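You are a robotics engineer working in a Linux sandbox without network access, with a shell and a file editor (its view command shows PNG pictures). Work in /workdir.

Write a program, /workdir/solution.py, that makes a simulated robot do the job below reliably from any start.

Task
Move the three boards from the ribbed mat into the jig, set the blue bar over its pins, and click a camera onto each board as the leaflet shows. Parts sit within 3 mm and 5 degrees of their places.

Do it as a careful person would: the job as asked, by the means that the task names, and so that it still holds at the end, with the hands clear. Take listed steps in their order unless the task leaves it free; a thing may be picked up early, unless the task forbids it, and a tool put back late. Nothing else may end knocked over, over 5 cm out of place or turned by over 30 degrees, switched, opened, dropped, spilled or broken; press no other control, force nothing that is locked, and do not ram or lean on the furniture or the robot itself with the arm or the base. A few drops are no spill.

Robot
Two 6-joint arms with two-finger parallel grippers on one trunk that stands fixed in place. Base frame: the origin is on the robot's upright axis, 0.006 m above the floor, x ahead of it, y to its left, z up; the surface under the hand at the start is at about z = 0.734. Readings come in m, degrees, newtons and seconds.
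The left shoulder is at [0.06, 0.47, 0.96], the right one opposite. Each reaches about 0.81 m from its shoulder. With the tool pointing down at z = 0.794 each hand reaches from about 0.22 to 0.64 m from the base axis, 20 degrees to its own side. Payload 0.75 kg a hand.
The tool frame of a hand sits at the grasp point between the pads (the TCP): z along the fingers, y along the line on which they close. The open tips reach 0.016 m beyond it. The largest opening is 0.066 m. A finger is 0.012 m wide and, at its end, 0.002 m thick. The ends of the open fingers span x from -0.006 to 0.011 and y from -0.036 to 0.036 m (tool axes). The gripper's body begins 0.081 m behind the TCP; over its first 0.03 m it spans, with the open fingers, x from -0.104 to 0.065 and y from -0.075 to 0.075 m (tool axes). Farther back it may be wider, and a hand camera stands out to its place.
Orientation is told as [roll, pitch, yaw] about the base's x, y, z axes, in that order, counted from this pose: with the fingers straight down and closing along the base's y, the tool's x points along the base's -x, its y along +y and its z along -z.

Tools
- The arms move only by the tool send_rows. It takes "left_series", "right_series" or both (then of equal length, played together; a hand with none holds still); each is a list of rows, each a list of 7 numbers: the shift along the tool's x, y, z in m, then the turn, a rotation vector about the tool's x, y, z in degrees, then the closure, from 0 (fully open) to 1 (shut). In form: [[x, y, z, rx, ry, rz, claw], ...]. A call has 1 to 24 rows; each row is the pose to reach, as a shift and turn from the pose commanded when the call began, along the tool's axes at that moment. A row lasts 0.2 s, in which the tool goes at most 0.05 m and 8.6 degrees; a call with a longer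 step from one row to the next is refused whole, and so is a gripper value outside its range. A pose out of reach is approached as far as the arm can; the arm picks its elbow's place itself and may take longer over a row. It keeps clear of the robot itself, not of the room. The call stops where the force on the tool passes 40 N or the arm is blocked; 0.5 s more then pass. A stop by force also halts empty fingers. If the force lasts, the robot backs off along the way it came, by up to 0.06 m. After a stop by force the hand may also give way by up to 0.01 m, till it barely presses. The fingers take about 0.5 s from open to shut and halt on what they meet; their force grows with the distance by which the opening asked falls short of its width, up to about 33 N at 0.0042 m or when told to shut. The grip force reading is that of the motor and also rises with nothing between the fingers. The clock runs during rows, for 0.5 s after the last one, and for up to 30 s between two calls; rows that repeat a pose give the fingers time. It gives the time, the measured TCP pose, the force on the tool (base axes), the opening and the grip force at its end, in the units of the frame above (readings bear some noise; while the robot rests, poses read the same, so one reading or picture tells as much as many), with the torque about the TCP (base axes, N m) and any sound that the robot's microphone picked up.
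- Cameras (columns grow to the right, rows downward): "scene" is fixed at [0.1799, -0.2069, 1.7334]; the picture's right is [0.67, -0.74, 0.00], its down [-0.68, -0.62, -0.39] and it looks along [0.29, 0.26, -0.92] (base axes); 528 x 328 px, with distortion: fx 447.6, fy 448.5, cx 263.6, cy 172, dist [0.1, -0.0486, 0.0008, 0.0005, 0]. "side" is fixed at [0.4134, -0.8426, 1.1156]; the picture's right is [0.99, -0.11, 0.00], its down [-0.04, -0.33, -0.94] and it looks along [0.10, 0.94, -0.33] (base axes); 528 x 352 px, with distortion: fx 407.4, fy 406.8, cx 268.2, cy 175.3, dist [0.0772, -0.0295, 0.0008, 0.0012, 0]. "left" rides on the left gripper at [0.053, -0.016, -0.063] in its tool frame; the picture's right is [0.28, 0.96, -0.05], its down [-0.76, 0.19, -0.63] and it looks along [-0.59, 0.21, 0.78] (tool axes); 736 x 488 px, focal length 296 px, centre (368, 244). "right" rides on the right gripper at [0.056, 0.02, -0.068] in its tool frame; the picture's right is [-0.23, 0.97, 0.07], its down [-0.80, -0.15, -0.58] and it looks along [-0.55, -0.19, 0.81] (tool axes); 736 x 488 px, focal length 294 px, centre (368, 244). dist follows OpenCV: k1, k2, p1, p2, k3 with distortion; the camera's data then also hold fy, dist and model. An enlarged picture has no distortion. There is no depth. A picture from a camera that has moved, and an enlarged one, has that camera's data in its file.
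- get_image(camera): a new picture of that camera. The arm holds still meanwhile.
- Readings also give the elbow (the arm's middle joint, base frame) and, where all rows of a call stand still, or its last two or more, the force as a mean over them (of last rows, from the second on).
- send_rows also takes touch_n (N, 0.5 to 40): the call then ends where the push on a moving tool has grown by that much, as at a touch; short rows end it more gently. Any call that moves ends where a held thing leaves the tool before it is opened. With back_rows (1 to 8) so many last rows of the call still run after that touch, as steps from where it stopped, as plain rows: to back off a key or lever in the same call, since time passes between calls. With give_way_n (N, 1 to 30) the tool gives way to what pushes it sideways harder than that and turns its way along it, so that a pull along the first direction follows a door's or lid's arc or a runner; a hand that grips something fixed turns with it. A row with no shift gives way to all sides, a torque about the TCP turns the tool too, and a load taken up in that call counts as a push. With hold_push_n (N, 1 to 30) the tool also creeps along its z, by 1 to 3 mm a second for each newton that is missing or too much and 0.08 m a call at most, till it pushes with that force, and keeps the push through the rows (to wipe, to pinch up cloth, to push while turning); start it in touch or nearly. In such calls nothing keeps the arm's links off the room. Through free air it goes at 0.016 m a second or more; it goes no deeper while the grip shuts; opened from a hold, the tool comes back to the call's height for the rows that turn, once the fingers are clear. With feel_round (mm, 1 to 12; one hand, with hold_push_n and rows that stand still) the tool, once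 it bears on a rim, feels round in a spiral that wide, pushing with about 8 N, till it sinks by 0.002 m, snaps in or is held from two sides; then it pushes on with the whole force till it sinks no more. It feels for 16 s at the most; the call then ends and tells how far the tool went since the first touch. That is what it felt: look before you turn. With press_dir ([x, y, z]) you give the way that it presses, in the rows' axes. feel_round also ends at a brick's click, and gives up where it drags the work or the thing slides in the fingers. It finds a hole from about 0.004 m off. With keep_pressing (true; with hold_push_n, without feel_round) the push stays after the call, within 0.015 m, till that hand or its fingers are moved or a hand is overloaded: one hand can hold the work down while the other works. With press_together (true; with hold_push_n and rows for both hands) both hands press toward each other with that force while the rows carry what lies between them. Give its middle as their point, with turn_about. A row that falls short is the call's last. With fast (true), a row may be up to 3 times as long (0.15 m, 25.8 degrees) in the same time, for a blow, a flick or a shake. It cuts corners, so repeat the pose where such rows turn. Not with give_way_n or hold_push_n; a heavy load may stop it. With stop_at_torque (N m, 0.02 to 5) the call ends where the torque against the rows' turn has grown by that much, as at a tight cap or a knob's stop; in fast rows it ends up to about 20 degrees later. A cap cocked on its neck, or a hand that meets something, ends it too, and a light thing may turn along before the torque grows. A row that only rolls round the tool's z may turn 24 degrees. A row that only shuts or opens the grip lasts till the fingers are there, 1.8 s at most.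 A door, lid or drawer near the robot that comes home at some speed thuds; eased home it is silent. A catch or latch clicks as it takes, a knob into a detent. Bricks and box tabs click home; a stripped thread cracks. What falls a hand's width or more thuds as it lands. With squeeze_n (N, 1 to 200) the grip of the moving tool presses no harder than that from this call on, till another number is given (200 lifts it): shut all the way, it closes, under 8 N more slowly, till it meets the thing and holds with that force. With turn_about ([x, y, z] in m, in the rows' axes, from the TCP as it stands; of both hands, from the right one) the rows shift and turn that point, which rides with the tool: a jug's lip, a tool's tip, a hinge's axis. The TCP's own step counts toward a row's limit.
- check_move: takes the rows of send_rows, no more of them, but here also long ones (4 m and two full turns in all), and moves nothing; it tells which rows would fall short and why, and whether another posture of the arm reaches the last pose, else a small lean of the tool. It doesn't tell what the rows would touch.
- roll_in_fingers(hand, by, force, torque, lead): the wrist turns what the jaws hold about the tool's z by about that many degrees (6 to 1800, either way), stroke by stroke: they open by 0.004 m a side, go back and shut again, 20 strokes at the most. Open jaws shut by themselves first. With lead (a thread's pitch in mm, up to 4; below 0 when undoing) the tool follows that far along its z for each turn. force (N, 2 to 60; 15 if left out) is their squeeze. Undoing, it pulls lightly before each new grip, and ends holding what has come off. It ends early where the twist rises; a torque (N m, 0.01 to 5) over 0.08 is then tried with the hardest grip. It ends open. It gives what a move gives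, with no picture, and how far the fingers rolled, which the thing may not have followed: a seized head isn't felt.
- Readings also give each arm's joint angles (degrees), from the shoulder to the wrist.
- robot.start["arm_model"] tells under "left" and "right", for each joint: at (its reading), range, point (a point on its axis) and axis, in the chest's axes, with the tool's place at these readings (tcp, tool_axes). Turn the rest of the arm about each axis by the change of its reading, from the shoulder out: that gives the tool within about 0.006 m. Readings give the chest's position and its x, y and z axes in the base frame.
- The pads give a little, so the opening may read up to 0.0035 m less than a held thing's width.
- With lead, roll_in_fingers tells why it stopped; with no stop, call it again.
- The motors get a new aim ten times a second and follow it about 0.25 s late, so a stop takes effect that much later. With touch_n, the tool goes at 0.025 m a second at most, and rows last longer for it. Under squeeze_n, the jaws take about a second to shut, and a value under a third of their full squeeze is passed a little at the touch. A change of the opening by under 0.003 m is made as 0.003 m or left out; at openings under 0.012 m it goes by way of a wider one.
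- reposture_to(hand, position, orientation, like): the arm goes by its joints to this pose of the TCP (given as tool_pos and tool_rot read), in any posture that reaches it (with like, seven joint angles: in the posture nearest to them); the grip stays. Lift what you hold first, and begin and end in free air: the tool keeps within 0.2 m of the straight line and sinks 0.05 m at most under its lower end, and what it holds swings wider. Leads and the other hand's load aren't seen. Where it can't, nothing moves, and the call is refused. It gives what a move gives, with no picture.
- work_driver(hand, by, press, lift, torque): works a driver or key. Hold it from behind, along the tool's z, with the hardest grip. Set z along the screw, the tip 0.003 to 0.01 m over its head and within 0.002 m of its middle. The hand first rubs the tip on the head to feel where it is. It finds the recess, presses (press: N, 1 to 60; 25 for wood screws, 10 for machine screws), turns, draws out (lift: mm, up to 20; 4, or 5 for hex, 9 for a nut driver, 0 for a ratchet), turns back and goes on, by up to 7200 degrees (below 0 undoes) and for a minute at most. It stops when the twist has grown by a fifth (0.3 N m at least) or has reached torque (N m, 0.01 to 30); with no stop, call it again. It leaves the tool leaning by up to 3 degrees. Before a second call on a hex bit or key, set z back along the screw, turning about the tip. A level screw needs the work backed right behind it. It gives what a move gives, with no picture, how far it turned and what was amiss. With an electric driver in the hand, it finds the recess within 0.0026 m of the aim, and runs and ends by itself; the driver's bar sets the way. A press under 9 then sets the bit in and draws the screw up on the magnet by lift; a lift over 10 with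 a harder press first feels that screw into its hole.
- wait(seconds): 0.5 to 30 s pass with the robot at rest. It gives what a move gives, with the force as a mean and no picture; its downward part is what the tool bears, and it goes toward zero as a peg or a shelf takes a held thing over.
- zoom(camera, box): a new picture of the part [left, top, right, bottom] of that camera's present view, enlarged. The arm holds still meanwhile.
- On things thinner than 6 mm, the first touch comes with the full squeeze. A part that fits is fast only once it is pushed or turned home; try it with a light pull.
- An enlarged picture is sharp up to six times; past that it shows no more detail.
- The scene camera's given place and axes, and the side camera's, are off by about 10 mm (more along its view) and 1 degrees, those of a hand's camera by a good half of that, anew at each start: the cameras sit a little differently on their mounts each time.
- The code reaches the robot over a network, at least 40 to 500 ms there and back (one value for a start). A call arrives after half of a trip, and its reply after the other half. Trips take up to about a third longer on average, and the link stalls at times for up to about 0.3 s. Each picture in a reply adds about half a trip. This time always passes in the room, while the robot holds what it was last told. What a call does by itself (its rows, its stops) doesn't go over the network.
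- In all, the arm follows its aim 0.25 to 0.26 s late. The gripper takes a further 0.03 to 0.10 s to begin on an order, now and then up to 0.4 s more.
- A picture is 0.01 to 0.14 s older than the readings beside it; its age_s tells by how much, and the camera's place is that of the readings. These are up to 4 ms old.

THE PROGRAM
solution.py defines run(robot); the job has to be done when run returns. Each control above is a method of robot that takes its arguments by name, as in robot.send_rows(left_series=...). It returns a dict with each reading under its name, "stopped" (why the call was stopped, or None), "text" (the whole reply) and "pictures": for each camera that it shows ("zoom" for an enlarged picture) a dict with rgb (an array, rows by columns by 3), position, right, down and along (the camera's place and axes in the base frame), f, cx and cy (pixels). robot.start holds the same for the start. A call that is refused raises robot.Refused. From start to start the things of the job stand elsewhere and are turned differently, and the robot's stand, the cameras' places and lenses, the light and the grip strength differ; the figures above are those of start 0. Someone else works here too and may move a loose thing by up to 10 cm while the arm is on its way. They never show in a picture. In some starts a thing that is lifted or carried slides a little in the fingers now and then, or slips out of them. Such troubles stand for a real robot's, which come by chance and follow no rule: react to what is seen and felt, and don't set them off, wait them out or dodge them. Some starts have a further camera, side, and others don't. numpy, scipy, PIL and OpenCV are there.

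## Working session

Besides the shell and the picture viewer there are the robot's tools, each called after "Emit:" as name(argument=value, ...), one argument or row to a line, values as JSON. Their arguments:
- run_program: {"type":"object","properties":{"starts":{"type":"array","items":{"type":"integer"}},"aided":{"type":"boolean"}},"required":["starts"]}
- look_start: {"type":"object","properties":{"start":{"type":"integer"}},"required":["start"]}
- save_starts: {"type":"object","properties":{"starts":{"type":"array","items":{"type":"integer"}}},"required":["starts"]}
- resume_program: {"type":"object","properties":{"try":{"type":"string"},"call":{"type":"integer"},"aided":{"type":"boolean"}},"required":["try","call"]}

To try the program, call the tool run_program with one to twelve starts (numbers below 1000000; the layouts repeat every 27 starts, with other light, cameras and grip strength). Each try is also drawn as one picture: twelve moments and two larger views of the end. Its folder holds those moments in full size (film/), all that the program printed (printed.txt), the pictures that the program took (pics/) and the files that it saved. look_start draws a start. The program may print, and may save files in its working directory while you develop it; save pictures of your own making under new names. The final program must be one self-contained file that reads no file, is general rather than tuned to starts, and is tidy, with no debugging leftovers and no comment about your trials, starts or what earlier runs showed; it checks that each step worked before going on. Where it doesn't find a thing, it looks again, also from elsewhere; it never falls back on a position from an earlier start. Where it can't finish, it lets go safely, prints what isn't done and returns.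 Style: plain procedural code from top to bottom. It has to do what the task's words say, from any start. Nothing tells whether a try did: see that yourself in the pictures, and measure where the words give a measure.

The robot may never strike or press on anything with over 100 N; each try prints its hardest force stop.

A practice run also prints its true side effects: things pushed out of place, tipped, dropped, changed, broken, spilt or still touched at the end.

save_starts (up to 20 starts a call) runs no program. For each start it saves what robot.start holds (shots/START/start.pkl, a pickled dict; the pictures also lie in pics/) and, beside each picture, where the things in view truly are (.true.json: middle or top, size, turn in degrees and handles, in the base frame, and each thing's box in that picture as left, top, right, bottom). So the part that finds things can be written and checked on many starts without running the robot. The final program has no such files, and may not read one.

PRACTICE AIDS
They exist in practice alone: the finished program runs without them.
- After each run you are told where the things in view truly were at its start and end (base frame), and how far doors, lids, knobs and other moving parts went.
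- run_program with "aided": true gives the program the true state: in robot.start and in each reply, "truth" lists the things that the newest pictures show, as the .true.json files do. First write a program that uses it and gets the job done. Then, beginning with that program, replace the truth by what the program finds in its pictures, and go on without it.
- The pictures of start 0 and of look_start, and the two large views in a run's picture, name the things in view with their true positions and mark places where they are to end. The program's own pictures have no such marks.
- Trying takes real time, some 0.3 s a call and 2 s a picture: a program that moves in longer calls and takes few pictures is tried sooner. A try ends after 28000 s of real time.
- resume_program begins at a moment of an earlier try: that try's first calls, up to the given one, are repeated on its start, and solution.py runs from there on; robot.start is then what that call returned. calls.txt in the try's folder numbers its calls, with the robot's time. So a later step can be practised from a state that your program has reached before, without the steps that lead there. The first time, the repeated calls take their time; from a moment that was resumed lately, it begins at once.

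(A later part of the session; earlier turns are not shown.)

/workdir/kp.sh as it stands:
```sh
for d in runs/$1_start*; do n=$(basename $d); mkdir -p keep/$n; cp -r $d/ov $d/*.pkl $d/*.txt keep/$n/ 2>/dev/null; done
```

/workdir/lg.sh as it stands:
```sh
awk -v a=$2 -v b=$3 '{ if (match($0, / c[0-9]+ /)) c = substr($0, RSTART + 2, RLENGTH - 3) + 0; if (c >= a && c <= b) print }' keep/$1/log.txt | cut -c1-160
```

Emit:
run_program(
  starts=[2100,2101,2102,2103,2104,2105,2106,2107,2108,2109,2110,2111],
)

```text
start 2100: the program ran to its end; ended at 1011 s after 448 calls; force stops 0; side effects: none; picture: runs/132_start2100/film.png
truly, at the start (base frame, m): terminal board middle [0.466, 0.261, 0.758], turned 80.0 degrees; terminal board middle [0.466, 0.17, 0.758], turned 88.0 degrees; terminal board middle [0.475, 0.061, 0.758], turned 96.0 degrees; hold-down bar middle [0.355, -0.304, 0.747], turned -102.0 degrees; scanner camera module middle [0.454, -0.392, 0.756], turned 66.0 degrees; scanner camera module middle [0.44, -0.441, 0.756], turned -111.0 degrees; scanner camera module middle [0.505, -0.409, 0.756], turned -121.0 degrees; scanner camera module middle [0.489, -0.457, 0.756], turned -109.0 degrees; third receipt printer middle [0.38, 0.052, 0.763], turned to -12.9 degrees (shut 0.0, open 40.0); second receipt printer middle [0.37, 0.175, 0.763], turned to -12.9 degrees (shut 0.0, open 40.0); first receipt printer middle [0.372, 0.279, 0.763], turned to -12.9 degrees (shut 0.0, open 40.0); ribbed foam mat middle [0.507, 0.164, 0.746], turned -94.0 degrees; module rest middle [0.473, -0.424, 0.746], turned -108.0 degrees
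truly, at the end (base frame, m): terminal board middle [0.526, -0.079, 0.762], turned -94.0 degrees; terminal board middle [0.514, -0.262, 0.762], turned -94.0 degrees; terminal board middle [0.52, -0.171, 0.762], turned -94.0 degrees; hold-down bar middle [0.471, -0.167, 0.772], turned -94.0 degrees; scanner camera module middle [0.454, -0.392, 0.756], turned 66.0 degrees; scanner camera module middle [0.553, -0.272, 0.766], turned -94.0 degrees; scanner camera module middle [0.565, -0.089, 0.766], turned -94.0 degrees; scanner camera module middle [0.559, -0.181, 0.766], turned -94.0 degrees; module rest middle [0.473, -0.424, 0.746], turned -108.0 degrees; second receipt printer middle [0.608, -0.27, 0.774], turned to -0.0 degrees (shut 0.0, open 40.0)
truly, parts that move: third receipt printer turns from 0 (shut) to 40 (open) degrees: -12.9 at the start, -85 to 0.3 on the way, -0 at the end; second receipt printer turns from 0 (shut) to 40 (open) degrees: -12.9 at the start, -85 to 0.5 on the way, -0 at the end; first receipt printer turns from 0 (shut) to 40 (open) degrees: -12.9 at the start, -85 to 0.7 on the way, -0 at the end
c448 Done.
real 1013 cpu 113

start 2101: the program ran to its end; ended at 1097 s after 524 calls; force stops 0; side effects: none; picture: runs/132_start2101/film.png
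truly, at the start (base frame, m): terminal board middle [0.482, 0.271, 0.759], turned -90.0 degrees; terminal board middle [0.462, 0.185, 0.759], turned 88.0 degrees; terminal board middle [0.486, 0.076, 0.759], turned -88.0 degrees; hold-down bar middle [0.354, -0.195, 0.748], turned 99.0 degrees; scanner camera module middle [0.467, -0.359, 0.757], turned 31.0 degrees; scanner camera module middle [0.418, -0.385, 0.757], turned -141.0 degrees; scanner camera module middle [0.488, -0.402, 0.757], turned 14.0 degrees; scanner camera module middle [0.445, -0.427, 0.757], turned -152.0 degrees; second receipt printer middle [0.366, 0.189, 0.764], turned to -12.9 degrees (shut 0.0, open 40.0); module rest middle [0.455, -0.392, 0.747], turned -151.0 degrees; third receipt printer middle [0.58, 0.079, 0.772], turned to -0.0 degrees (shut 0.0, open 40.0); ribbed foam mat middle [0.512, 0.178, 0.747], turned -91.0 degrees; first receipt printer middle [0.577, 0.27, 0.772], turned to -0.0 degrees (shut 0.0, open 40.0); carton of sim holders middle [0.702, -0.552, 0.877], turned -78.0 degrees
truly, at the end (base frame, m): terminal board middle [0.497, -0.256, 0.763], turned -103.0 degrees; terminal board middle [0.538, -0.077, 0.763], turned -103.0 degrees; terminal board middle [0.517, -0.166, 0.763], turned -103.0 degrees; hold-down bar middle [0.471, -0.155, 0.773], turned -103.0 degrees; scanner camera module middle [0.534, -0.273, 0.767], turned -103.0 degrees; scanner camera module middle [0.575, -0.093, 0.767], turned -102.0 degrees; scanner camera module middle [0.488, -0.402, 0.757], turned 14.0 degrees; scanner camera module middle [0.554, -0.182, 0.767], turned -102.0 degrees; module rest middle [0.455, -0.392, 0.747], turned -151.0 degrees; carton of sim holders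 middle [0.702, -0.552, 0.877], turned -78.0 degrees; first receipt printer middle [0.588, -0.278, 0.776], turned to -0.0 degrees (shut 0.0, open 40.0); carton of aerial films middle [0.7, -0.548, 0.822], turned -73.0 degrees; carton of coin cells middle [0.699, -0.545, 0.767], turned -68.0 degrees
truly, parts that move: second receipt printer turns from 0 (shut) to 40 (open) degrees: -12.9 at the start, -85 to 3.5 on the way, -0 at the end; third receipt printer turns from 0 (shut) to 40 (open) degrees: -0 at the start, -85 to 0.8 on the way, -0 at the end; first receipt printer turns from 0 (shut) to 40 (open) degrees: -0 at the start, -85 to 0.2 on the way, -0 at the end
c63 the board was not seen where it was expected
c310 the right row 6 (right hand): the held thing left the tool
c524 Done.
real 1091 cpu 122

start 2102: the program ran to its end; ended at 930 s after 475 calls; force stops 0; side effects: none; picture: runs/132_start2102/film.png
truly, at the start (base frame, m): terminal board middle [0.619, 0.233, 0.751], turned -133.0 degrees; terminal board middle [0.542, 0.173, 0.751], turned 33.0 degrees; terminal board middle [0.484, 0.077, 0.751], turned 42.0 degrees; hold-down bar middle [0.36, -0.241, 0.74], turned 93.0 degrees; scanner camera module middle [0.448, -0.419, 0.749], turned -114.0 degrees; scanner camera module middle [0.413, -0.453, 0.749], turned -145.0 degrees; scanner camera module middle [0.489, -0.447, 0.749], turned 30.0 degrees; scanner camera module middle [0.458, -0.485, 0.749], turned -142.0 degrees; third receipt printer middle [0.422, 0.15, 0.756], turned to -12.7 degrees (shut 0.0, open 40.0); module rest middle [0.455, -0.453, 0.739], turned -128.0 degrees; ribbed foam mat middle [0.577, 0.145, 0.738], turned -135.0 degrees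; second receipt printer middle [0.491, 0.254, 0.756], turned to -12.9 degrees (shut 0.0, open 40.0); camera leaflet middle [0.778, -0.288, 0.864], turned -99.0 degrees; carton of sim holders middle [0.714, -0.618, 0.869], turned -88.0 degrees; carton of aerial films middle [0.713, -0.614, 0.814], turned -83.0 degrees; first receipt printer middle [0.687, 0.168, 0.763], turned to -0.0 degrees (shut 0.0, open 40.0)
truly, at the end (base frame, m): terminal board middle [0.498, -0.304, 0.755], turned -101.0 degrees; terminal board middle [0.516, -0.215, 0.755], turned -102.0 degrees; terminal board middle [0.535, -0.124, 0.755], turned -102.0 degrees; hold-down bar middle [0.471, -0.204, 0.765], turned 78.0 degrees; scanner camera module middle [0.554, -0.23, 0.759], turned -101.0 degrees; scanner camera module middle [0.536, -0.319, 0.759], turned -101.0 degrees; scanner camera module middle [0.489, -0.447, 0.749], turned 30.0 degrees; scanner camera module middle [0.573, -0.14, 0.759], turned -102.0 degrees; module rest middle [0.455, -0.453, 0.739], turned -128.0 degrees; first receipt printer middle [0.59, -0.326, 0.767], turned to -0.0 degrees (shut 0.0, open 40.0); carton of sim holders middle [0.714, -0.618, 0.869], turned -88.0 degrees; carton of aerial films middle [0.713, -0.614, 0.814], turned -83.0 degrees
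truly, parts that move: third receipt printer turns from 0 (shut) to 40 (open) degrees: -12.7 at the start, -85 to 2.3 on the way, -0 at the end; second receipt printer turns from 0 (shut) to 40 (open) degrees: -12.9 at the start, -85 to 2.5 on the way, -0 at the end; first receipt printer turns from 0 (shut) to 40 (open) degrees: -0 at the start, -85 to 2.4 on the way, -0 at the end
c475 Done.
real 960 cpu 118

start 2103: the program ran to its end; ended at 1201 s after 590 calls; force stops 0; side effects: none; picture: runs/132_start2103/film.png
truly, at the start (base frame, m): terminal board middle [0.527, 0.359, 0.752], turned 95.0 degrees; terminal board middle [0.563, 0.25, 0.752], turned 99.0 degrees; terminal board middle [0.544, 0.154, 0.752], turned -71.0 degrees; hold-down bar middle [0.38, -0.06, 0.741], turned -93.0 degrees; scanner camera module middle [0.461, -0.276, 0.75], turned -137.0 degrees; scanner camera module middle [0.422, -0.308, 0.75], turned -141.0 degrees; scanner camera module middle [0.495, -0.311, 0.75], turned 38.0 degrees; scanner camera module middle [0.456, -0.347, 0.75], turned -153.0 degrees; module rest middle [0.459, -0.31, 0.74], turned -138.0 degrees; second receipt printer middle [0.468, 0.236, 0.757], turned to -12.9 degrees (shut 0.0, open 40.0); first receipt printer middle [0.431, 0.351, 0.757], turned to -12.9 degrees (shut 0.0, open 40.0)
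truly, at the end (base frame, m): terminal board middle [0.561, 0.012, 0.756], turned -85.0 degrees; terminal board middle [0.569, -0.079, 0.756], turned -85.0 degrees; terminal board middle [0.576, -0.171, 0.756], turned -85.0 degrees; hold-down bar middle [0.52, -0.084, 0.766], turned -85.0 degrees; scanner camera module middle [0.601, 0.008, 0.76], turned -82.0 degrees; scanner camera module middle [0.609, -0.084, 0.76], turned -84.0 degrees; scanner camera module middle [0.495, -0.311, 0.75], turned 38.0 degrees; scanner camera module middle [0.616, -0.175, 0.76], turned -85.0 degrees; module rest middle [0.459, -0.31, 0.74], turned -138.0 degrees
truly, parts that move: second receipt printer turns from 0 (shut) to 40 (open) degrees: -12.9 at the start, -85 to 0 on the way, -0 at the end; first receipt printer turns from 0 (shut) to 40 (open) degrees: -12.9 at the start, -85 to 0.5 on the way, -0 at the end; third receipt printer turns from 0 (shut) to 40 (open) degrees: 0 at the start, -85 to 1 on the way, -0 at the end
c111 the board is not seen on its seat
c590 Done.
real 1222 cpu 159

start 2104: the program ran to its end; ended at 1328 s after 653 calls; force stops 0; side effects: none; picture: runs/132_start2104/film.png
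truly, at the start (base frame, m): terminal board middle [0.507, 0.274, 0.761], turned 63.0 degrees; terminal board middle [0.464, 0.189, 0.761], turned 81.0 degrees; terminal board middle [0.466, 0.077, 0.761], turned 82.0 degrees; hold-down bar middle [0.332, -0.301, 0.75], turned 74.0 degrees; scanner camera module middle [0.479, -0.419, 0.759], turned 106.0 degrees; scanner camera module middle [0.495, -0.467, 0.759], turned -74.0 degrees; scanner camera module middle [0.533, -0.402, 0.759], turned -88.0 degrees; scanner camera module middle [0.539, -0.448, 0.759], turned 97.0 degrees; third receipt printer middle [0.371, 0.091, 0.766], turned to -12.9 degrees (shut 0.0, open 40.0); second receipt printer middle [0.37, 0.205, 0.766], turned to -12.9 degrees (shut 0.0, open 40.0); ribbed foam mat middle [0.508, 0.168, 0.749], turned -111.0 degrees; module rest middle [0.512, -0.434, 0.749], turned -71.0 degrees; first receipt printer middle [0.422, 0.319, 0.766], turned to -12.9 degrees (shut 0.0, open 40.0); camera leaflet middle [0.784, -0.269, 0.874], turned -95.0 degrees
truly, at the end (base frame, m): terminal board middle [0.514, -0.19, 0.765], turned -97.0 degrees; terminal board middle [0.527, -0.098, 0.765], turned -97.0 degrees; terminal board middle [0.503, -0.281, 0.765], turned -98.0 degrees; hold-down bar middle [0.468, -0.184, 0.775], turned 83.0 degrees; scanner camera module middle [0.565, -0.111, 0.769], turned -98.0 degrees; scanner camera module middle [0.516, -0.423, 0.752], turned 22.0 degrees; scanner camera module middle [0.553, -0.203, 0.769], turned -97.0 degrees; scanner camera module middle [0.541, -0.294, 0.769], turned -97.0 degrees; module rest middle [0.512, -0.434, 0.749], turned -71.0 degrees; third receipt printer middle [0.597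, -0.292, 0.777], turned to -0.0 degrees (shut 0.0, open 40.0)
truly, parts that move: third receipt printer turns from 0 (shut) to 40 (open) degrees: -12.9 at the start, -85 to 2.3 on the way, -0 at the end; second receipt printer turns from 0 (shut) to 40 (open) degrees: -12.9 at the start, -85 to 9.7 on the way, -0 at the end; first receipt printer turns from 0 (shut) to 40 (open) degrees: -12.9 at the start, -85 to 4.9 on the way, -0 at the end
c41 the left row 12 (left hand): the held thing left the tool
c348 the right row 1 (right hand): the held thing left the tool
c380 the right row 6 (right hand): the held thing left the tool
c425 the bench was not felt
c437 the bench was not felt
c448 the bench was not felt
c463 A camera was put aside.
c484 the right row 16 (right hand): the held thing left the tool
c557 the right row 10 (right hand): the held thing left the tool
c653 Done.
real 1362 cpu 199

start 2105: the program ran to its end; ended at 1027 s after 468 calls; force stops 0; side effects: none; picture: runs/132_start2105/film.png
truly, at the start (base frame, m): terminal board middle [0.376, 0.375, 0.76], turned 92.0 degrees; terminal board middle [0.395, 0.284, 0.76], turned 99.0 degrees; terminal board middle [0.419, 0.162, 0.76], turned 111.0 degrees; hold-down bar middle [0.406, -0.052, 0.749], turned -87.0 degrees; scanner camera module middle [0.478, -0.277, 0.758], turned -85.0 degrees; scanner camera module middle [0.497, -0.324, 0.758], turned -74.0 degrees; scanner camera module middle [0.531, -0.26, 0.758], turned -81.0 degrees; scanner camera module middle [0.546, -0.307, 0.758], turned -72.0 degrees; third receipt printer middle [0.329, 0.128, 0.765], turned to -12.8 degrees (shut 0.0, open 40.0); second receipt printer middle [0.3, 0.27,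 0.765], turned to -12.9 degrees (shut 0.0, open 40.0); module rest middle [0.514, -0.291, 0.748], turned -71.0 degrees; ribbed foam mat middle [0.422, 0.278, 0.747], turned -81.0 degrees; first receipt printer middle [0.28, 0.373, 0.765], turned to -12.8 degrees (shut 0.0, open 40.0)
truly, at the end (base frame, m): terminal board middle [0.544, 0.086, 0.764], turned -86.0 degrees; terminal board middle [0.556, -0.098, 0.764], turned -86.0 degrees; terminal board middle [0.55, -0.006, 0.764], turned -86.0 degrees; hold-down bar middle [0.503, -0.01, 0.774], turned -86.0 degrees; scanner camera module middle [0.584, 0.081, 0.768], turned -86.0 degrees; scanner camera module middle [0.596, -0.103, 0.768], turned -86.0 degrees; scanner camera module middle [0.591, -0.011, 0.768], turned -85.0 degrees; scanner camera module middle [0.546, -0.307, 0.758], turned -72.0 degrees; ribbed foam mat middle [0.423, 0.278, 0.747], turned -81.0 degrees; module rest middle [0.514, -0.291, 0.748], turned -71.0 degrees
truly, parts that move: third receipt printer turns from 0 (shut) to 40 (open) degrees: -12.8 at the start, -85 to 1.3 on the way, -0 at the end; second receipt printer turns from 0 (shut) to 40 (open) degrees: -12.9 at the start, -85 to 0.5 on the way, -0 at the end; first receipt printer turns from 0 (shut) to 40 (open) degrees: -12.8 at the start, -85 to -0 on the way, -0 at the end
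c468 Done.
real 1115 cpu 167

start 2106: the program ran to its end; ended at 1745 s after 880 calls; force stops 0; side effects: none; picture: runs/132_start2106/film.png
truly, at the start (base frame, m): terminal board middle [0.418, 0.369, 0.754], turned 130.0 degrees; terminal board middle [0.481, 0.261, 0.754], turned -63.0 degrees; terminal board middle [0.5, 0.171, 0.754], turned -72.0 degrees; hold-down bar middle [0.375, -0.146, 0.743], turned 93.0 degrees; scanner camera module middle [0.503, -0.333, 0.752], turned -68.0 degrees; scanner camera module middle [0.519, -0.378, 0.752], turned -57.0 degrees; scanner camera module middle [0.551, -0.315, 0.752], turned -69.0 degrees; scanner camera module middle [0.567, -0.36, 0.752], turned 95.0 degrees; first receipt printer middle [0.343, 0.309, 0.759], turned to -12.9 degrees (shut 0.0, open 40.0); ribbed foam mat middle [0.49, 0.283, 0.741], turned -63.0 degrees; third receipt printer middle [0.59, 0.2, 0.766], turned to 0.0 degrees (shut 0.0, open 40.0); second receipt printer middle [0.566, 0.302, 0.766], turned to 0.0 degrees (shut 0.0, open 40.0); module rest middle [0.535, -0.344, 0.742], turned -70.0 degrees
truly, at the end (base frame, m): terminal board middle [0.548, -0.003, 0.758], turned -77.0 degrees; terminal board middle [0.569, -0.094, 0.758], turned -77.0 degrees; terminal board middle [0.589, -0.183, 0.758], turned -77.0 degrees; hold-down bar middle [0.523, -0.104, 0.768], turned 103.0 degrees; scanner camera module middle [0.61, -0.092, 0.762], turned -77.0 degrees; scanner camera module middle [0.629, -0.181, 0.762], turned -78.0 degrees; module rest middle [0.535, -0.346, 0.742], turned -71.0 degrees; ribbed foam mat middle [0.49, 0.283, 0.741], turned -63.0 degrees; carton of foam pads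 middle [0.716, 0.436, 0.872], turned -120.0 degrees
truly, parts that move: first receipt printer turns from 0 (shut) to 40 (open) degrees: -12.9 at the start, -85 to 1.1 on the way, -0 at the end; third receipt printer turns from 0 (shut) to 40 (open) degrees: 0 at the start, -85 to 1 on the way, -0 at the end; second receipt printer turns from 0 (shut) to 40 (open) degrees: 0 at the start, -85 to 1.1 on the way, -0 at the end
c399 the right row 8 (right hand): the held thing left the tool
c535 the end of the bar was not seen where it was expected
c550 the end of the bar was not seen where it was expected
c565 the end of the bar was not seen where it was expected
c580 the end of the bar was not seen where it was expected
c595 the end of the bar was not seen where it was expected
c610 the end of the bar was not seen where it was expected
c625 the end of the bar was not seen where it was expected
c640 the end of the bar was not seen where it was expected
c655 the end of the bar was not seen where it was expected
c670 the end of the bar was not seen where it was expected
c685 the end of the bar was not seen where it was expected
c700 the end of the bar was not seen where it was expected
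c715 the end of the bar was not seen where it was expected
c730 the end of the bar was not seen where it was expected
c880 Done.
real 1697 cpu 198

start 2107: the program ran to its end; ended at 4941 s after 2188 calls; force stops 0; side effects: none; picture: runs/132_start2107/film.png
truly, at the start (base frame, m): terminal board middle [0.411, 0.338, 0.768], turned -77.0 degrees; terminal board middle [0.417, 0.236, 0.768], turned 95.0 degrees; terminal board middle [0.432, 0.141, 0.768], turned -83.0 degrees; hold-down bar middle [0.378, -0.149, 0.757], turned -116.0 degrees; scanner camera module middle [0.562, -0.287, 0.766], turned 123.0 degrees; scanner camera module middle [0.595, -0.331, 0.766], turned -43.0 degrees; scanner camera module middle [0.611, -0.255, 0.766], turned -57.0 degrees; scanner camera module middle [0.636, -0.3, 0.766], turned -58.0 degrees; second receipt printer middle [0.322, 0.228, 0.773], turned to -12.9 degrees (shut 0.0, open 40.0); third receipt printer middle [0.526, 0.151, 0.781], turned to 0.0 degrees (shut 0.0, open 40.0); ribbed foam mat middle [0.46, 0.254, 0.756], turned -79.0 degrees; first receipt printer middle [0.503, 0.358, 0.781], turned to -0.0 degrees (shut 0.0, open 40.0); module rest middle [0.6, -0.292, 0.756], turned -57.0 degrees
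truly, at the end (base frame, m): terminal board middle [0.637, -0.045, 0.772], turned -85.0 degrees; terminal board middle [0.405, -0.302, 0.754], turned 154.0 degrees; terminal board middle [0.549, 0.039, 0.772], turned -85.0 degrees; hold-down bar middle [0.378, -0.149, 0.757], turned -116.0 degrees; scanner camera module middle [0.562, -0.287, 0.766], turned 123.0 degrees; scanner camera module middle [0.595, -0.331, 0.766], turned -43.0 degrees; scanner camera module middle [0.611, -0.255, 0.766], turned -57.0 degrees; scanner camera module middle [0.636, -0.3, 0.766], turned -58.0 degrees; second receipt printer middle [0.367, -0.388, 0.767], turned to -0.0 degrees (shut 0.0, open 40.0); ribbed foam mat middle [0.461, 0.254, 0.756], turned -79.0 degrees; module rest middle [0.6, -0.292, 0.756], turned -57.0 degrees
truly, parts that move: second receipt printer turns from 0 (shut) to 40 (open) degrees: -12.9 at the start, -85 to 22 on the way, -0 at the end; third receipt printer turns from 0 (shut) to 40 (open) degrees: 0 at the start, -85 to 0 on the way, -0 at the end; first receipt printer turns from 0 (shut) to 40 (open) degrees: -0 at the start, -85 to 8.2 on the way, -16.7 at the end
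c154 the right row 6 (right hand): the held thing left the tool
c185 A board was not found again near where it was lost.
c204 the left row 4 (left hand): the held thing left the tool
c284 the hand did not get to its goal
c301 the hand did not get to its goal
c305 the right row 23 (right hand): the held thing left the tool
c439 the board does not go home
c546 the hand did not get to its goal
c679 the board does not go home
c794 the board does not go home
c925 the board does not go home
c1036 the board does not go home
c1165 the board does not go home
c1275 the board does not go home
c1363 the hand did not get to its goal
c1495 the board does not go home
c1593 the board does not go home
c1622 the hand did not get to its goal
c1730 the board does not go home
c1859 the board does not go home
c1968 the board does not go home
c2074 the board does not go home
c2177 the board does not go home
c2177 Giving up, as no board could be put in its place
c2186 A board was put aside.
c2188 Not done: board 2, board 3, the bar, camera 1, camera 2, camera 3
real 5100 cpu 367

start 2108: the program ran to its end; ended at 1266 s after 572 calls; force stops 0; side effects: none; picture: runs/132_start2108/film.png
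truly, at the start (base frame, m): terminal board middle [0.563, 0.262, 0.758], turned -89.0 degrees; terminal board middle [0.557, 0.159, 0.758], turned 68.0 degrees; terminal board middle [0.534, 0.057, 0.758], turned 75.0 degrees; hold-down bar middle [0.368, 0.008, 0.747], turned 93.0 degrees; scanner camera module middle [0.372, -0.349, 0.756], turned 103.0 degrees; scanner camera module middle [0.376, -0.397, 0.756], turned 76.0 degrees; scanner camera module middle [0.424, -0.35, 0.756], turned -87.0 degrees; scanner camera module middle [0.425, -0.398, 0.756], turned -89.0 degrees; third receipt printer middle [0.441, 0.083, 0.763], turned to -12.8 degrees (shut 0.0, open 40.0); second receipt printer middle [0.468, 0.196, 0.763], turned to -12.9 degrees (shut 0.0, open 40.0); module rest middle [0.399, -0.373, 0.746], turned -88.0 degrees; ribbed foam mat middle [0.575, 0.158, 0.745], turned -107.0 degrees; first receipt printer middle [0.658, 0.263, 0.77], turned to 0.0 degrees (shut 0.0, open 40.0)
truly, at the end (base frame, m): terminal board middle [0.527, -0.058, 0.762], turned -97.0 degrees; terminal board middle [0.516, -0.149, 0.762], turned -97.0 degrees; terminal board middle [0.505, -0.24, 0.762], turned -98.0 degrees; hold-down bar middle [0.469, -0.143, 0.772], turned 83.0 degrees; scanner camera module middle [0.566, -0.071, 0.766], turned -97.0 degrees; scanner camera module middle [0.555, -0.161, 0.766], turned -97.0 degrees; scanner camera module middle [0.543, -0.253, 0.766], turned -97.0 degrees; scanner camera module middle [0.425, -0.398, 0.756], turned -89.0 degrees; module rest middle [0.399, -0.373, 0.746], turned -88.0 degrees; third receipt printer middle [0.598, -0.252, 0.774], turned to -0.0 degrees (shut 0.0, open 40.0)
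truly, parts that move: third receipt printer turns from 0 (shut) to 40 (open) degrees: -12.8 at the start, -85 to 0.6 on the way, -0 at the end; second receipt printer turns from 0 (shut) to 40 (open) degrees: -12.9 at the start, -85 to 2.6 on the way, -0 at the end; first receipt printer turns from 0 (shut) to 40 (open) degrees: 0 at the start, -85 to 2.3 on the way, -0 at the end
c361 the hand did not get to its goal
c572 Done.
real 1224 cpu 119

start 2109: the program ran to its end; ended at 1201 s after 595 calls; force stops 0; side effects: none; picture: runs/132_start2109/film.png
truly, at the start (base frame, m): terminal board middle [0.49, 0.364, 0.757], turned -77.0 degrees; terminal board middle [0.506, 0.283, 0.757], turned 112.0 degrees; terminal board middle [0.564, 0.165, 0.757], turned 97.0 degrees; hold-down bar middle [0.355, -0.035, 0.746], turned 102.0 degrees; scanner camera module middle [0.481, -0.274, 0.755], turned -106.0 degrees; scanner camera module middle [0.466, -0.319, 0.755], turned -111.0 degrees; scanner camera module middle [0.533, -0.287, 0.755], turned -105.0 degrees; scanner camera module middle [0.514, -0.333, 0.755], turned 66.0 degrees; third receipt printer middle [0.469, 0.154, 0.762], turned to -12.9 degrees (shut 0.0, open 40.0); second receipt printer middle [0.417, 0.247, 0.762], turned to -12.9 degrees (shut 0.0, open 40.0); module rest middle [0.499, -0.303, 0.745], turned -108.0 degrees; ribbed foam mat middle [0.551, 0.277, 0.745], turned -74.0 degrees; first receipt printer middle [0.582, 0.385, 0.769], turned to -0.0 degrees (shut 0.0, open 40.0)
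truly, at the end (base frame, m): terminal board middle [0.563, 0.058, 0.761], turned -91.0 degrees; terminal board middle [0.561, -0.035, 0.761], turned -91.0 degrees; terminal board middle [0.559, -0.127, 0.761], turned -91.0 degrees; hold-down bar middle [0.513, -0.034, 0.771], turned 89.0 degrees; scanner camera module middle [0.601, -0.043, 0.765], turned -90.0 degrees; scanner camera module middle [0.602, 0.05, 0.765], turned -92.0 degrees; scanner camera module middle [0.599, -0.135, 0.765], turned -91.0 degrees; scanner camera module middle [0.514, -0.333, 0.755], turned 66.0 degrees; module rest middle [0.499, -0.303, 0.745], turned -108.0 degrees; ribbed foam mat middle [0.551, 0.278, 0.745], turned -74.0 degrees
truly, parts that move: third receipt printer turns from 0 (shut) to 40 (open) degrees: -12.9 at the start, -85 to 2.1 on the way, -0 at the end; second receipt printer turns from 0 (shut) to 40 (open) degrees: -12.9 at the start, -85 to 7.4 on the way, -0 at the end; first receipt printer turns from 0 (shut) to 40 (open) degrees: -0 at the start, -85 to 0.3 on the way, -0 at the end
c40 the left row 8 (left hand): the held thing left the tool
c121 the left row 20 (left hand): the held thing left the tool
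c504 the right row 7 (right hand): the held thing left the tool
c595 Done.
real 1247 cpu 162

start 2110: the program ran to its end; ended at 2069 s after 898 calls; force stops 0; side effects: none; picture: runs/132_start2110/film.png
truly, at the start (base frame, m): terminal board middle [0.461, 0.449, 0.763], turned 119.0 degrees; terminal board middle [0.493, 0.359, 0.763], turned 114.0 degrees; terminal board middle [0.524, 0.255, 0.763], turned -44.0 degrees; hold-down bar middle [0.333, 0.098, 0.752], turned -89.0 degrees; scanner camera module middle [0.543, -0.205, 0.761], turned 42.0 degrees; scanner camera module middle [0.529, -0.25, 0.761], turned -111.0 degrees; scanner camera module middle [0.596, -0.218, 0.761], turned -117.0 degrees; scanner camera module middle [0.578, -0.262, 0.761], turned 63.0 degrees; second receipt printer middle [0.405, 0.322, 0.768], turned to -12.9 degrees (shut 0.0, open 40.0); first receipt printer middle [0.376, 0.404, 0.768], turned to -12.9 degrees (shut 0.0, open 40.0); ribbed foam mat middle [0.525, 0.365, 0.75], turned -78.0 degrees; third receipt printer middle [0.589, 0.323, 0.775], turned to 0.0 degrees (shut 0.0, open 40.0); module rest middle [0.562, -0.233, 0.751], turned -108.0 degrees
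truly, at the end (base frame, m): terminal board middle [0.546, 0.016, 0.767], turned -84.0 degrees; terminal board middle [0.556, -0.076, 0.767], turned -84.0 degrees; terminal board middle [0.536, 0.106, 0.767], turned -84.0 degrees; hold-down bar middle [0.498, 0.01, 0.777], turned -84.0 degrees; scanner camera module middle [0.596, -0.08, 0.771], turned -84.0 degrees; scanner camera module middle [0.577, 0.103, 0.771], turned -84.0 degrees; scanner camera module middle [0.586, 0.013, 0.771], turned -83.0 degrees; scanner camera module middle [0.578, -0.262, 0.761], turned 63.0 degrees; ribbed foam mat middle [0.525, 0.366, 0.75], turned -78.0 degrees; module rest middle [0.562, -0.233, 0.751], turned -108.0 degrees
truly, parts that move: second receipt printer turns from 0 (shut) to 40 (open) degrees: -12.9 at the start, -85 to 8.6 on the way, -0 at the end; first receipt printer turns from 0 (shut) to 40 (open) degrees: -12.9 at the start, -85 to 1 on the way, -0 at the end; third receipt printer turns from 0 (shut) to 40 (open) degrees: 0 at the start, -85 to 0.9 on the way, -0 at the end
c253 the bar is not seen on its seat
c282 the hand did not get to its goal
c305 the bar is not in the fingers
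c358 the hand did not get to its goal
c359 the left row 12 (left hand): the held thing left the tool
c642 the camera is not seen on its seat
c685 the camera is not in the fingers
c770 the camera is not seen on its seat
c898 Done.
real 1901 cpu 253

start 2111: the program ran to its end; ended at 999 s after 450 calls; force stops 0; side effects: none; picture: runs/132_start2111/film.png
truly, at the start (base frame, m): terminal board middle [0.403, 0.428, 0.755], turned 129.0 degrees; terminal board middle [0.456, 0.343, 0.755], turned 120.0 degrees; terminal board middle [0.516, 0.266, 0.755], turned 123.0 degrees; hold-down bar middle [0.399, -0.064, 0.744], turned -86.0 degrees; scanner camera module middle [0.483, -0.264, 0.753], turned -54.0 degrees; scanner camera module middle [0.512, -0.303, 0.753], turned 140.0 degrees; scanner camera module middle [0.517, -0.231, 0.753], turned 145.0 degrees; scanner camera module middle [0.551, -0.267, 0.753], turned 124.0 degrees; third receipt printer middle [0.435, 0.215, 0.764], turned to -6.1 degrees (shut 0.0, open 40.0); second receipt printer middle [0.373, 0.296, 0.76], turned to -12.9 degrees (shut 0.0, open 40.0); first receipt printer middle [0.328, 0.367, 0.76], turned to -12.9 degrees (shut 0.0, open 40.0)
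truly, at the end (base frame, m): terminal board middle [0.517, 0.117, 0.759], turned -85.0 degrees; terminal board middle [0.525, 0.026, 0.759], turned -85.0 degrees; terminal board middle [0.534, -0.066, 0.759], turned -85.0 degrees; hold-down bar middle [0.479, 0.021, 0.769], turned -85.0 degrees; scanner camera module middle [0.574, -0.069, 0.763], turned -84.0 degrees; scanner camera module middle [0.558, 0.113, 0.763], turned -85.0 degrees; scanner camera module middle [0.566, 0.022, 0.763], turned -86.0 degrees; scanner camera module middle [0.551, -0.267, 0.753], turned 125.0 degrees; ribbed foam mat middle [0.481, 0.38, 0.742], turned -49.0 degrees; module rest middle [0.516, -0.267, 0.743], turned -47.0 degrees
truly, parts that move: third receipt printer turns from 0 (shut) to 40 (open) degrees: -6.1 at the start, -85 to 2.7 on the way, -0 at the end; second receipt printer turns from 0 (shut) to 40 (open) degrees: -12.9 at the start, -85 to 0.1 on the way, -0 at the end; first receipt printer turns from 0 (shut) to 40 (open) degrees: -12.9 at the start, -85 to -0 on the way, -0 at the end
c450 Done.
real 1053 cpu 156
```

```bash
cd /workdir && sh kp.sh 132; grep -h "^admit" runs/132_start*/log.txt | awk '{print $3, $NF}' | sort | uniq -c | awk '{printf "%s %s %s; ", $1,$2,$3}'; echo; sh lg.sh 132_start2107 150 190 | cut -c1-200 | head -70
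```

```text
1 board q0.00; 1 board q0.02; 1 board q0.04; 2 board q0.06; 3 board q0.07; 2 board q0.09; 3 board q0.10; 4 board q0.11; 6 board q0.12; 3 board q0.13; 2 board q0.14; 3 board q0.15; 2 board q0.16; 2 board q0.18; 1 board q0.19; 1 board q0.20; 1 board q0.24; 1 board q0.25; 1 board q0.29; 1 board q0.30; 1 board q0.32; 1 board q0.33; 1 board q0.99; 2 board q1.00; 9 camera q0.00; 3 camera q0.01; 4 camera q0.02; 7 camera q0.03; 3 camera q0.04; 1 camera q0.05; 2 camera q0.06; 3 camera q0.07; 1 camera q0.08; 2 camera q0.09; 1 camera q0.11; 1 camera q0.12; 2 camera q0.15; 2 camera q0.16; 3 camera q0.17; 1 camera q0.18; 1 camera q0.20; 1 camera q0.27; 1 camera q0.38; 2 camera q0.40; 1 camera q0.41; 1 camera q0.42; 1 camera q0.43; 
  #47 c152 board check_hold r(5, 1.2) q0.83 d[ 0.  -0.5  0.1] [-2.4  0.2  0.3]
  #48 c153 jig bring_over r14 q0.81 d[-7.7 -0.5 -7.1] [-0.7  0.2  0.1]
bring_over board [32.7  3.1 52.4] [  0.2 -14.7  -0.4]
    !! 154 [] stopped in row 6 (right hand): the held thing left the tool; the commanded pose is now the measured one
Trying again, as the right arm was stopped: stopped in row 6 (right hand): the held thing left the tool; the commanded pose is now the measured one
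  #49 c165 board discover r7.5 q0.25 d[ 0.9  1.7 -0.9] [ 0.2 -1.1  1.9]
  #50 c166 board discover r7.5 q0.76 d[  9.7  -8.1 -12.5] [-1.  -3.6  1.8]
admit c167 board w61 [ 687.2 -438.   774.7] card q1.00
  #51 c170 board discover r7.5 q0.26 d[ -6.3 -29.8   0.5] [-1.3  0.8 -1.3]
  #52 c179 board discover r7.5 q0.22 d[  8.3   9.1 -11.1] [-0.   0.7 -0.2]
  #53 c180 board discover r7.5 q0.22 d[  9.9  10.9 -12.8] [ 0.2  0.5 -0.2]
  #54 c183 board discover r7.5 q0.07 d[-1.6 -1.3  0.3] [-0.5 -0.   0.3]
A board was not found again near where it was lost.
plan board [400.  241.3 768.8] cost 14.0 left lean -15 normal ('spot', [300.0, -75.0, 753.0], 100)
  #55 c189 board approach r32 q0.83 d[-13.9  -7.2  -2.3] [-0.5  0.2  2. ]
```

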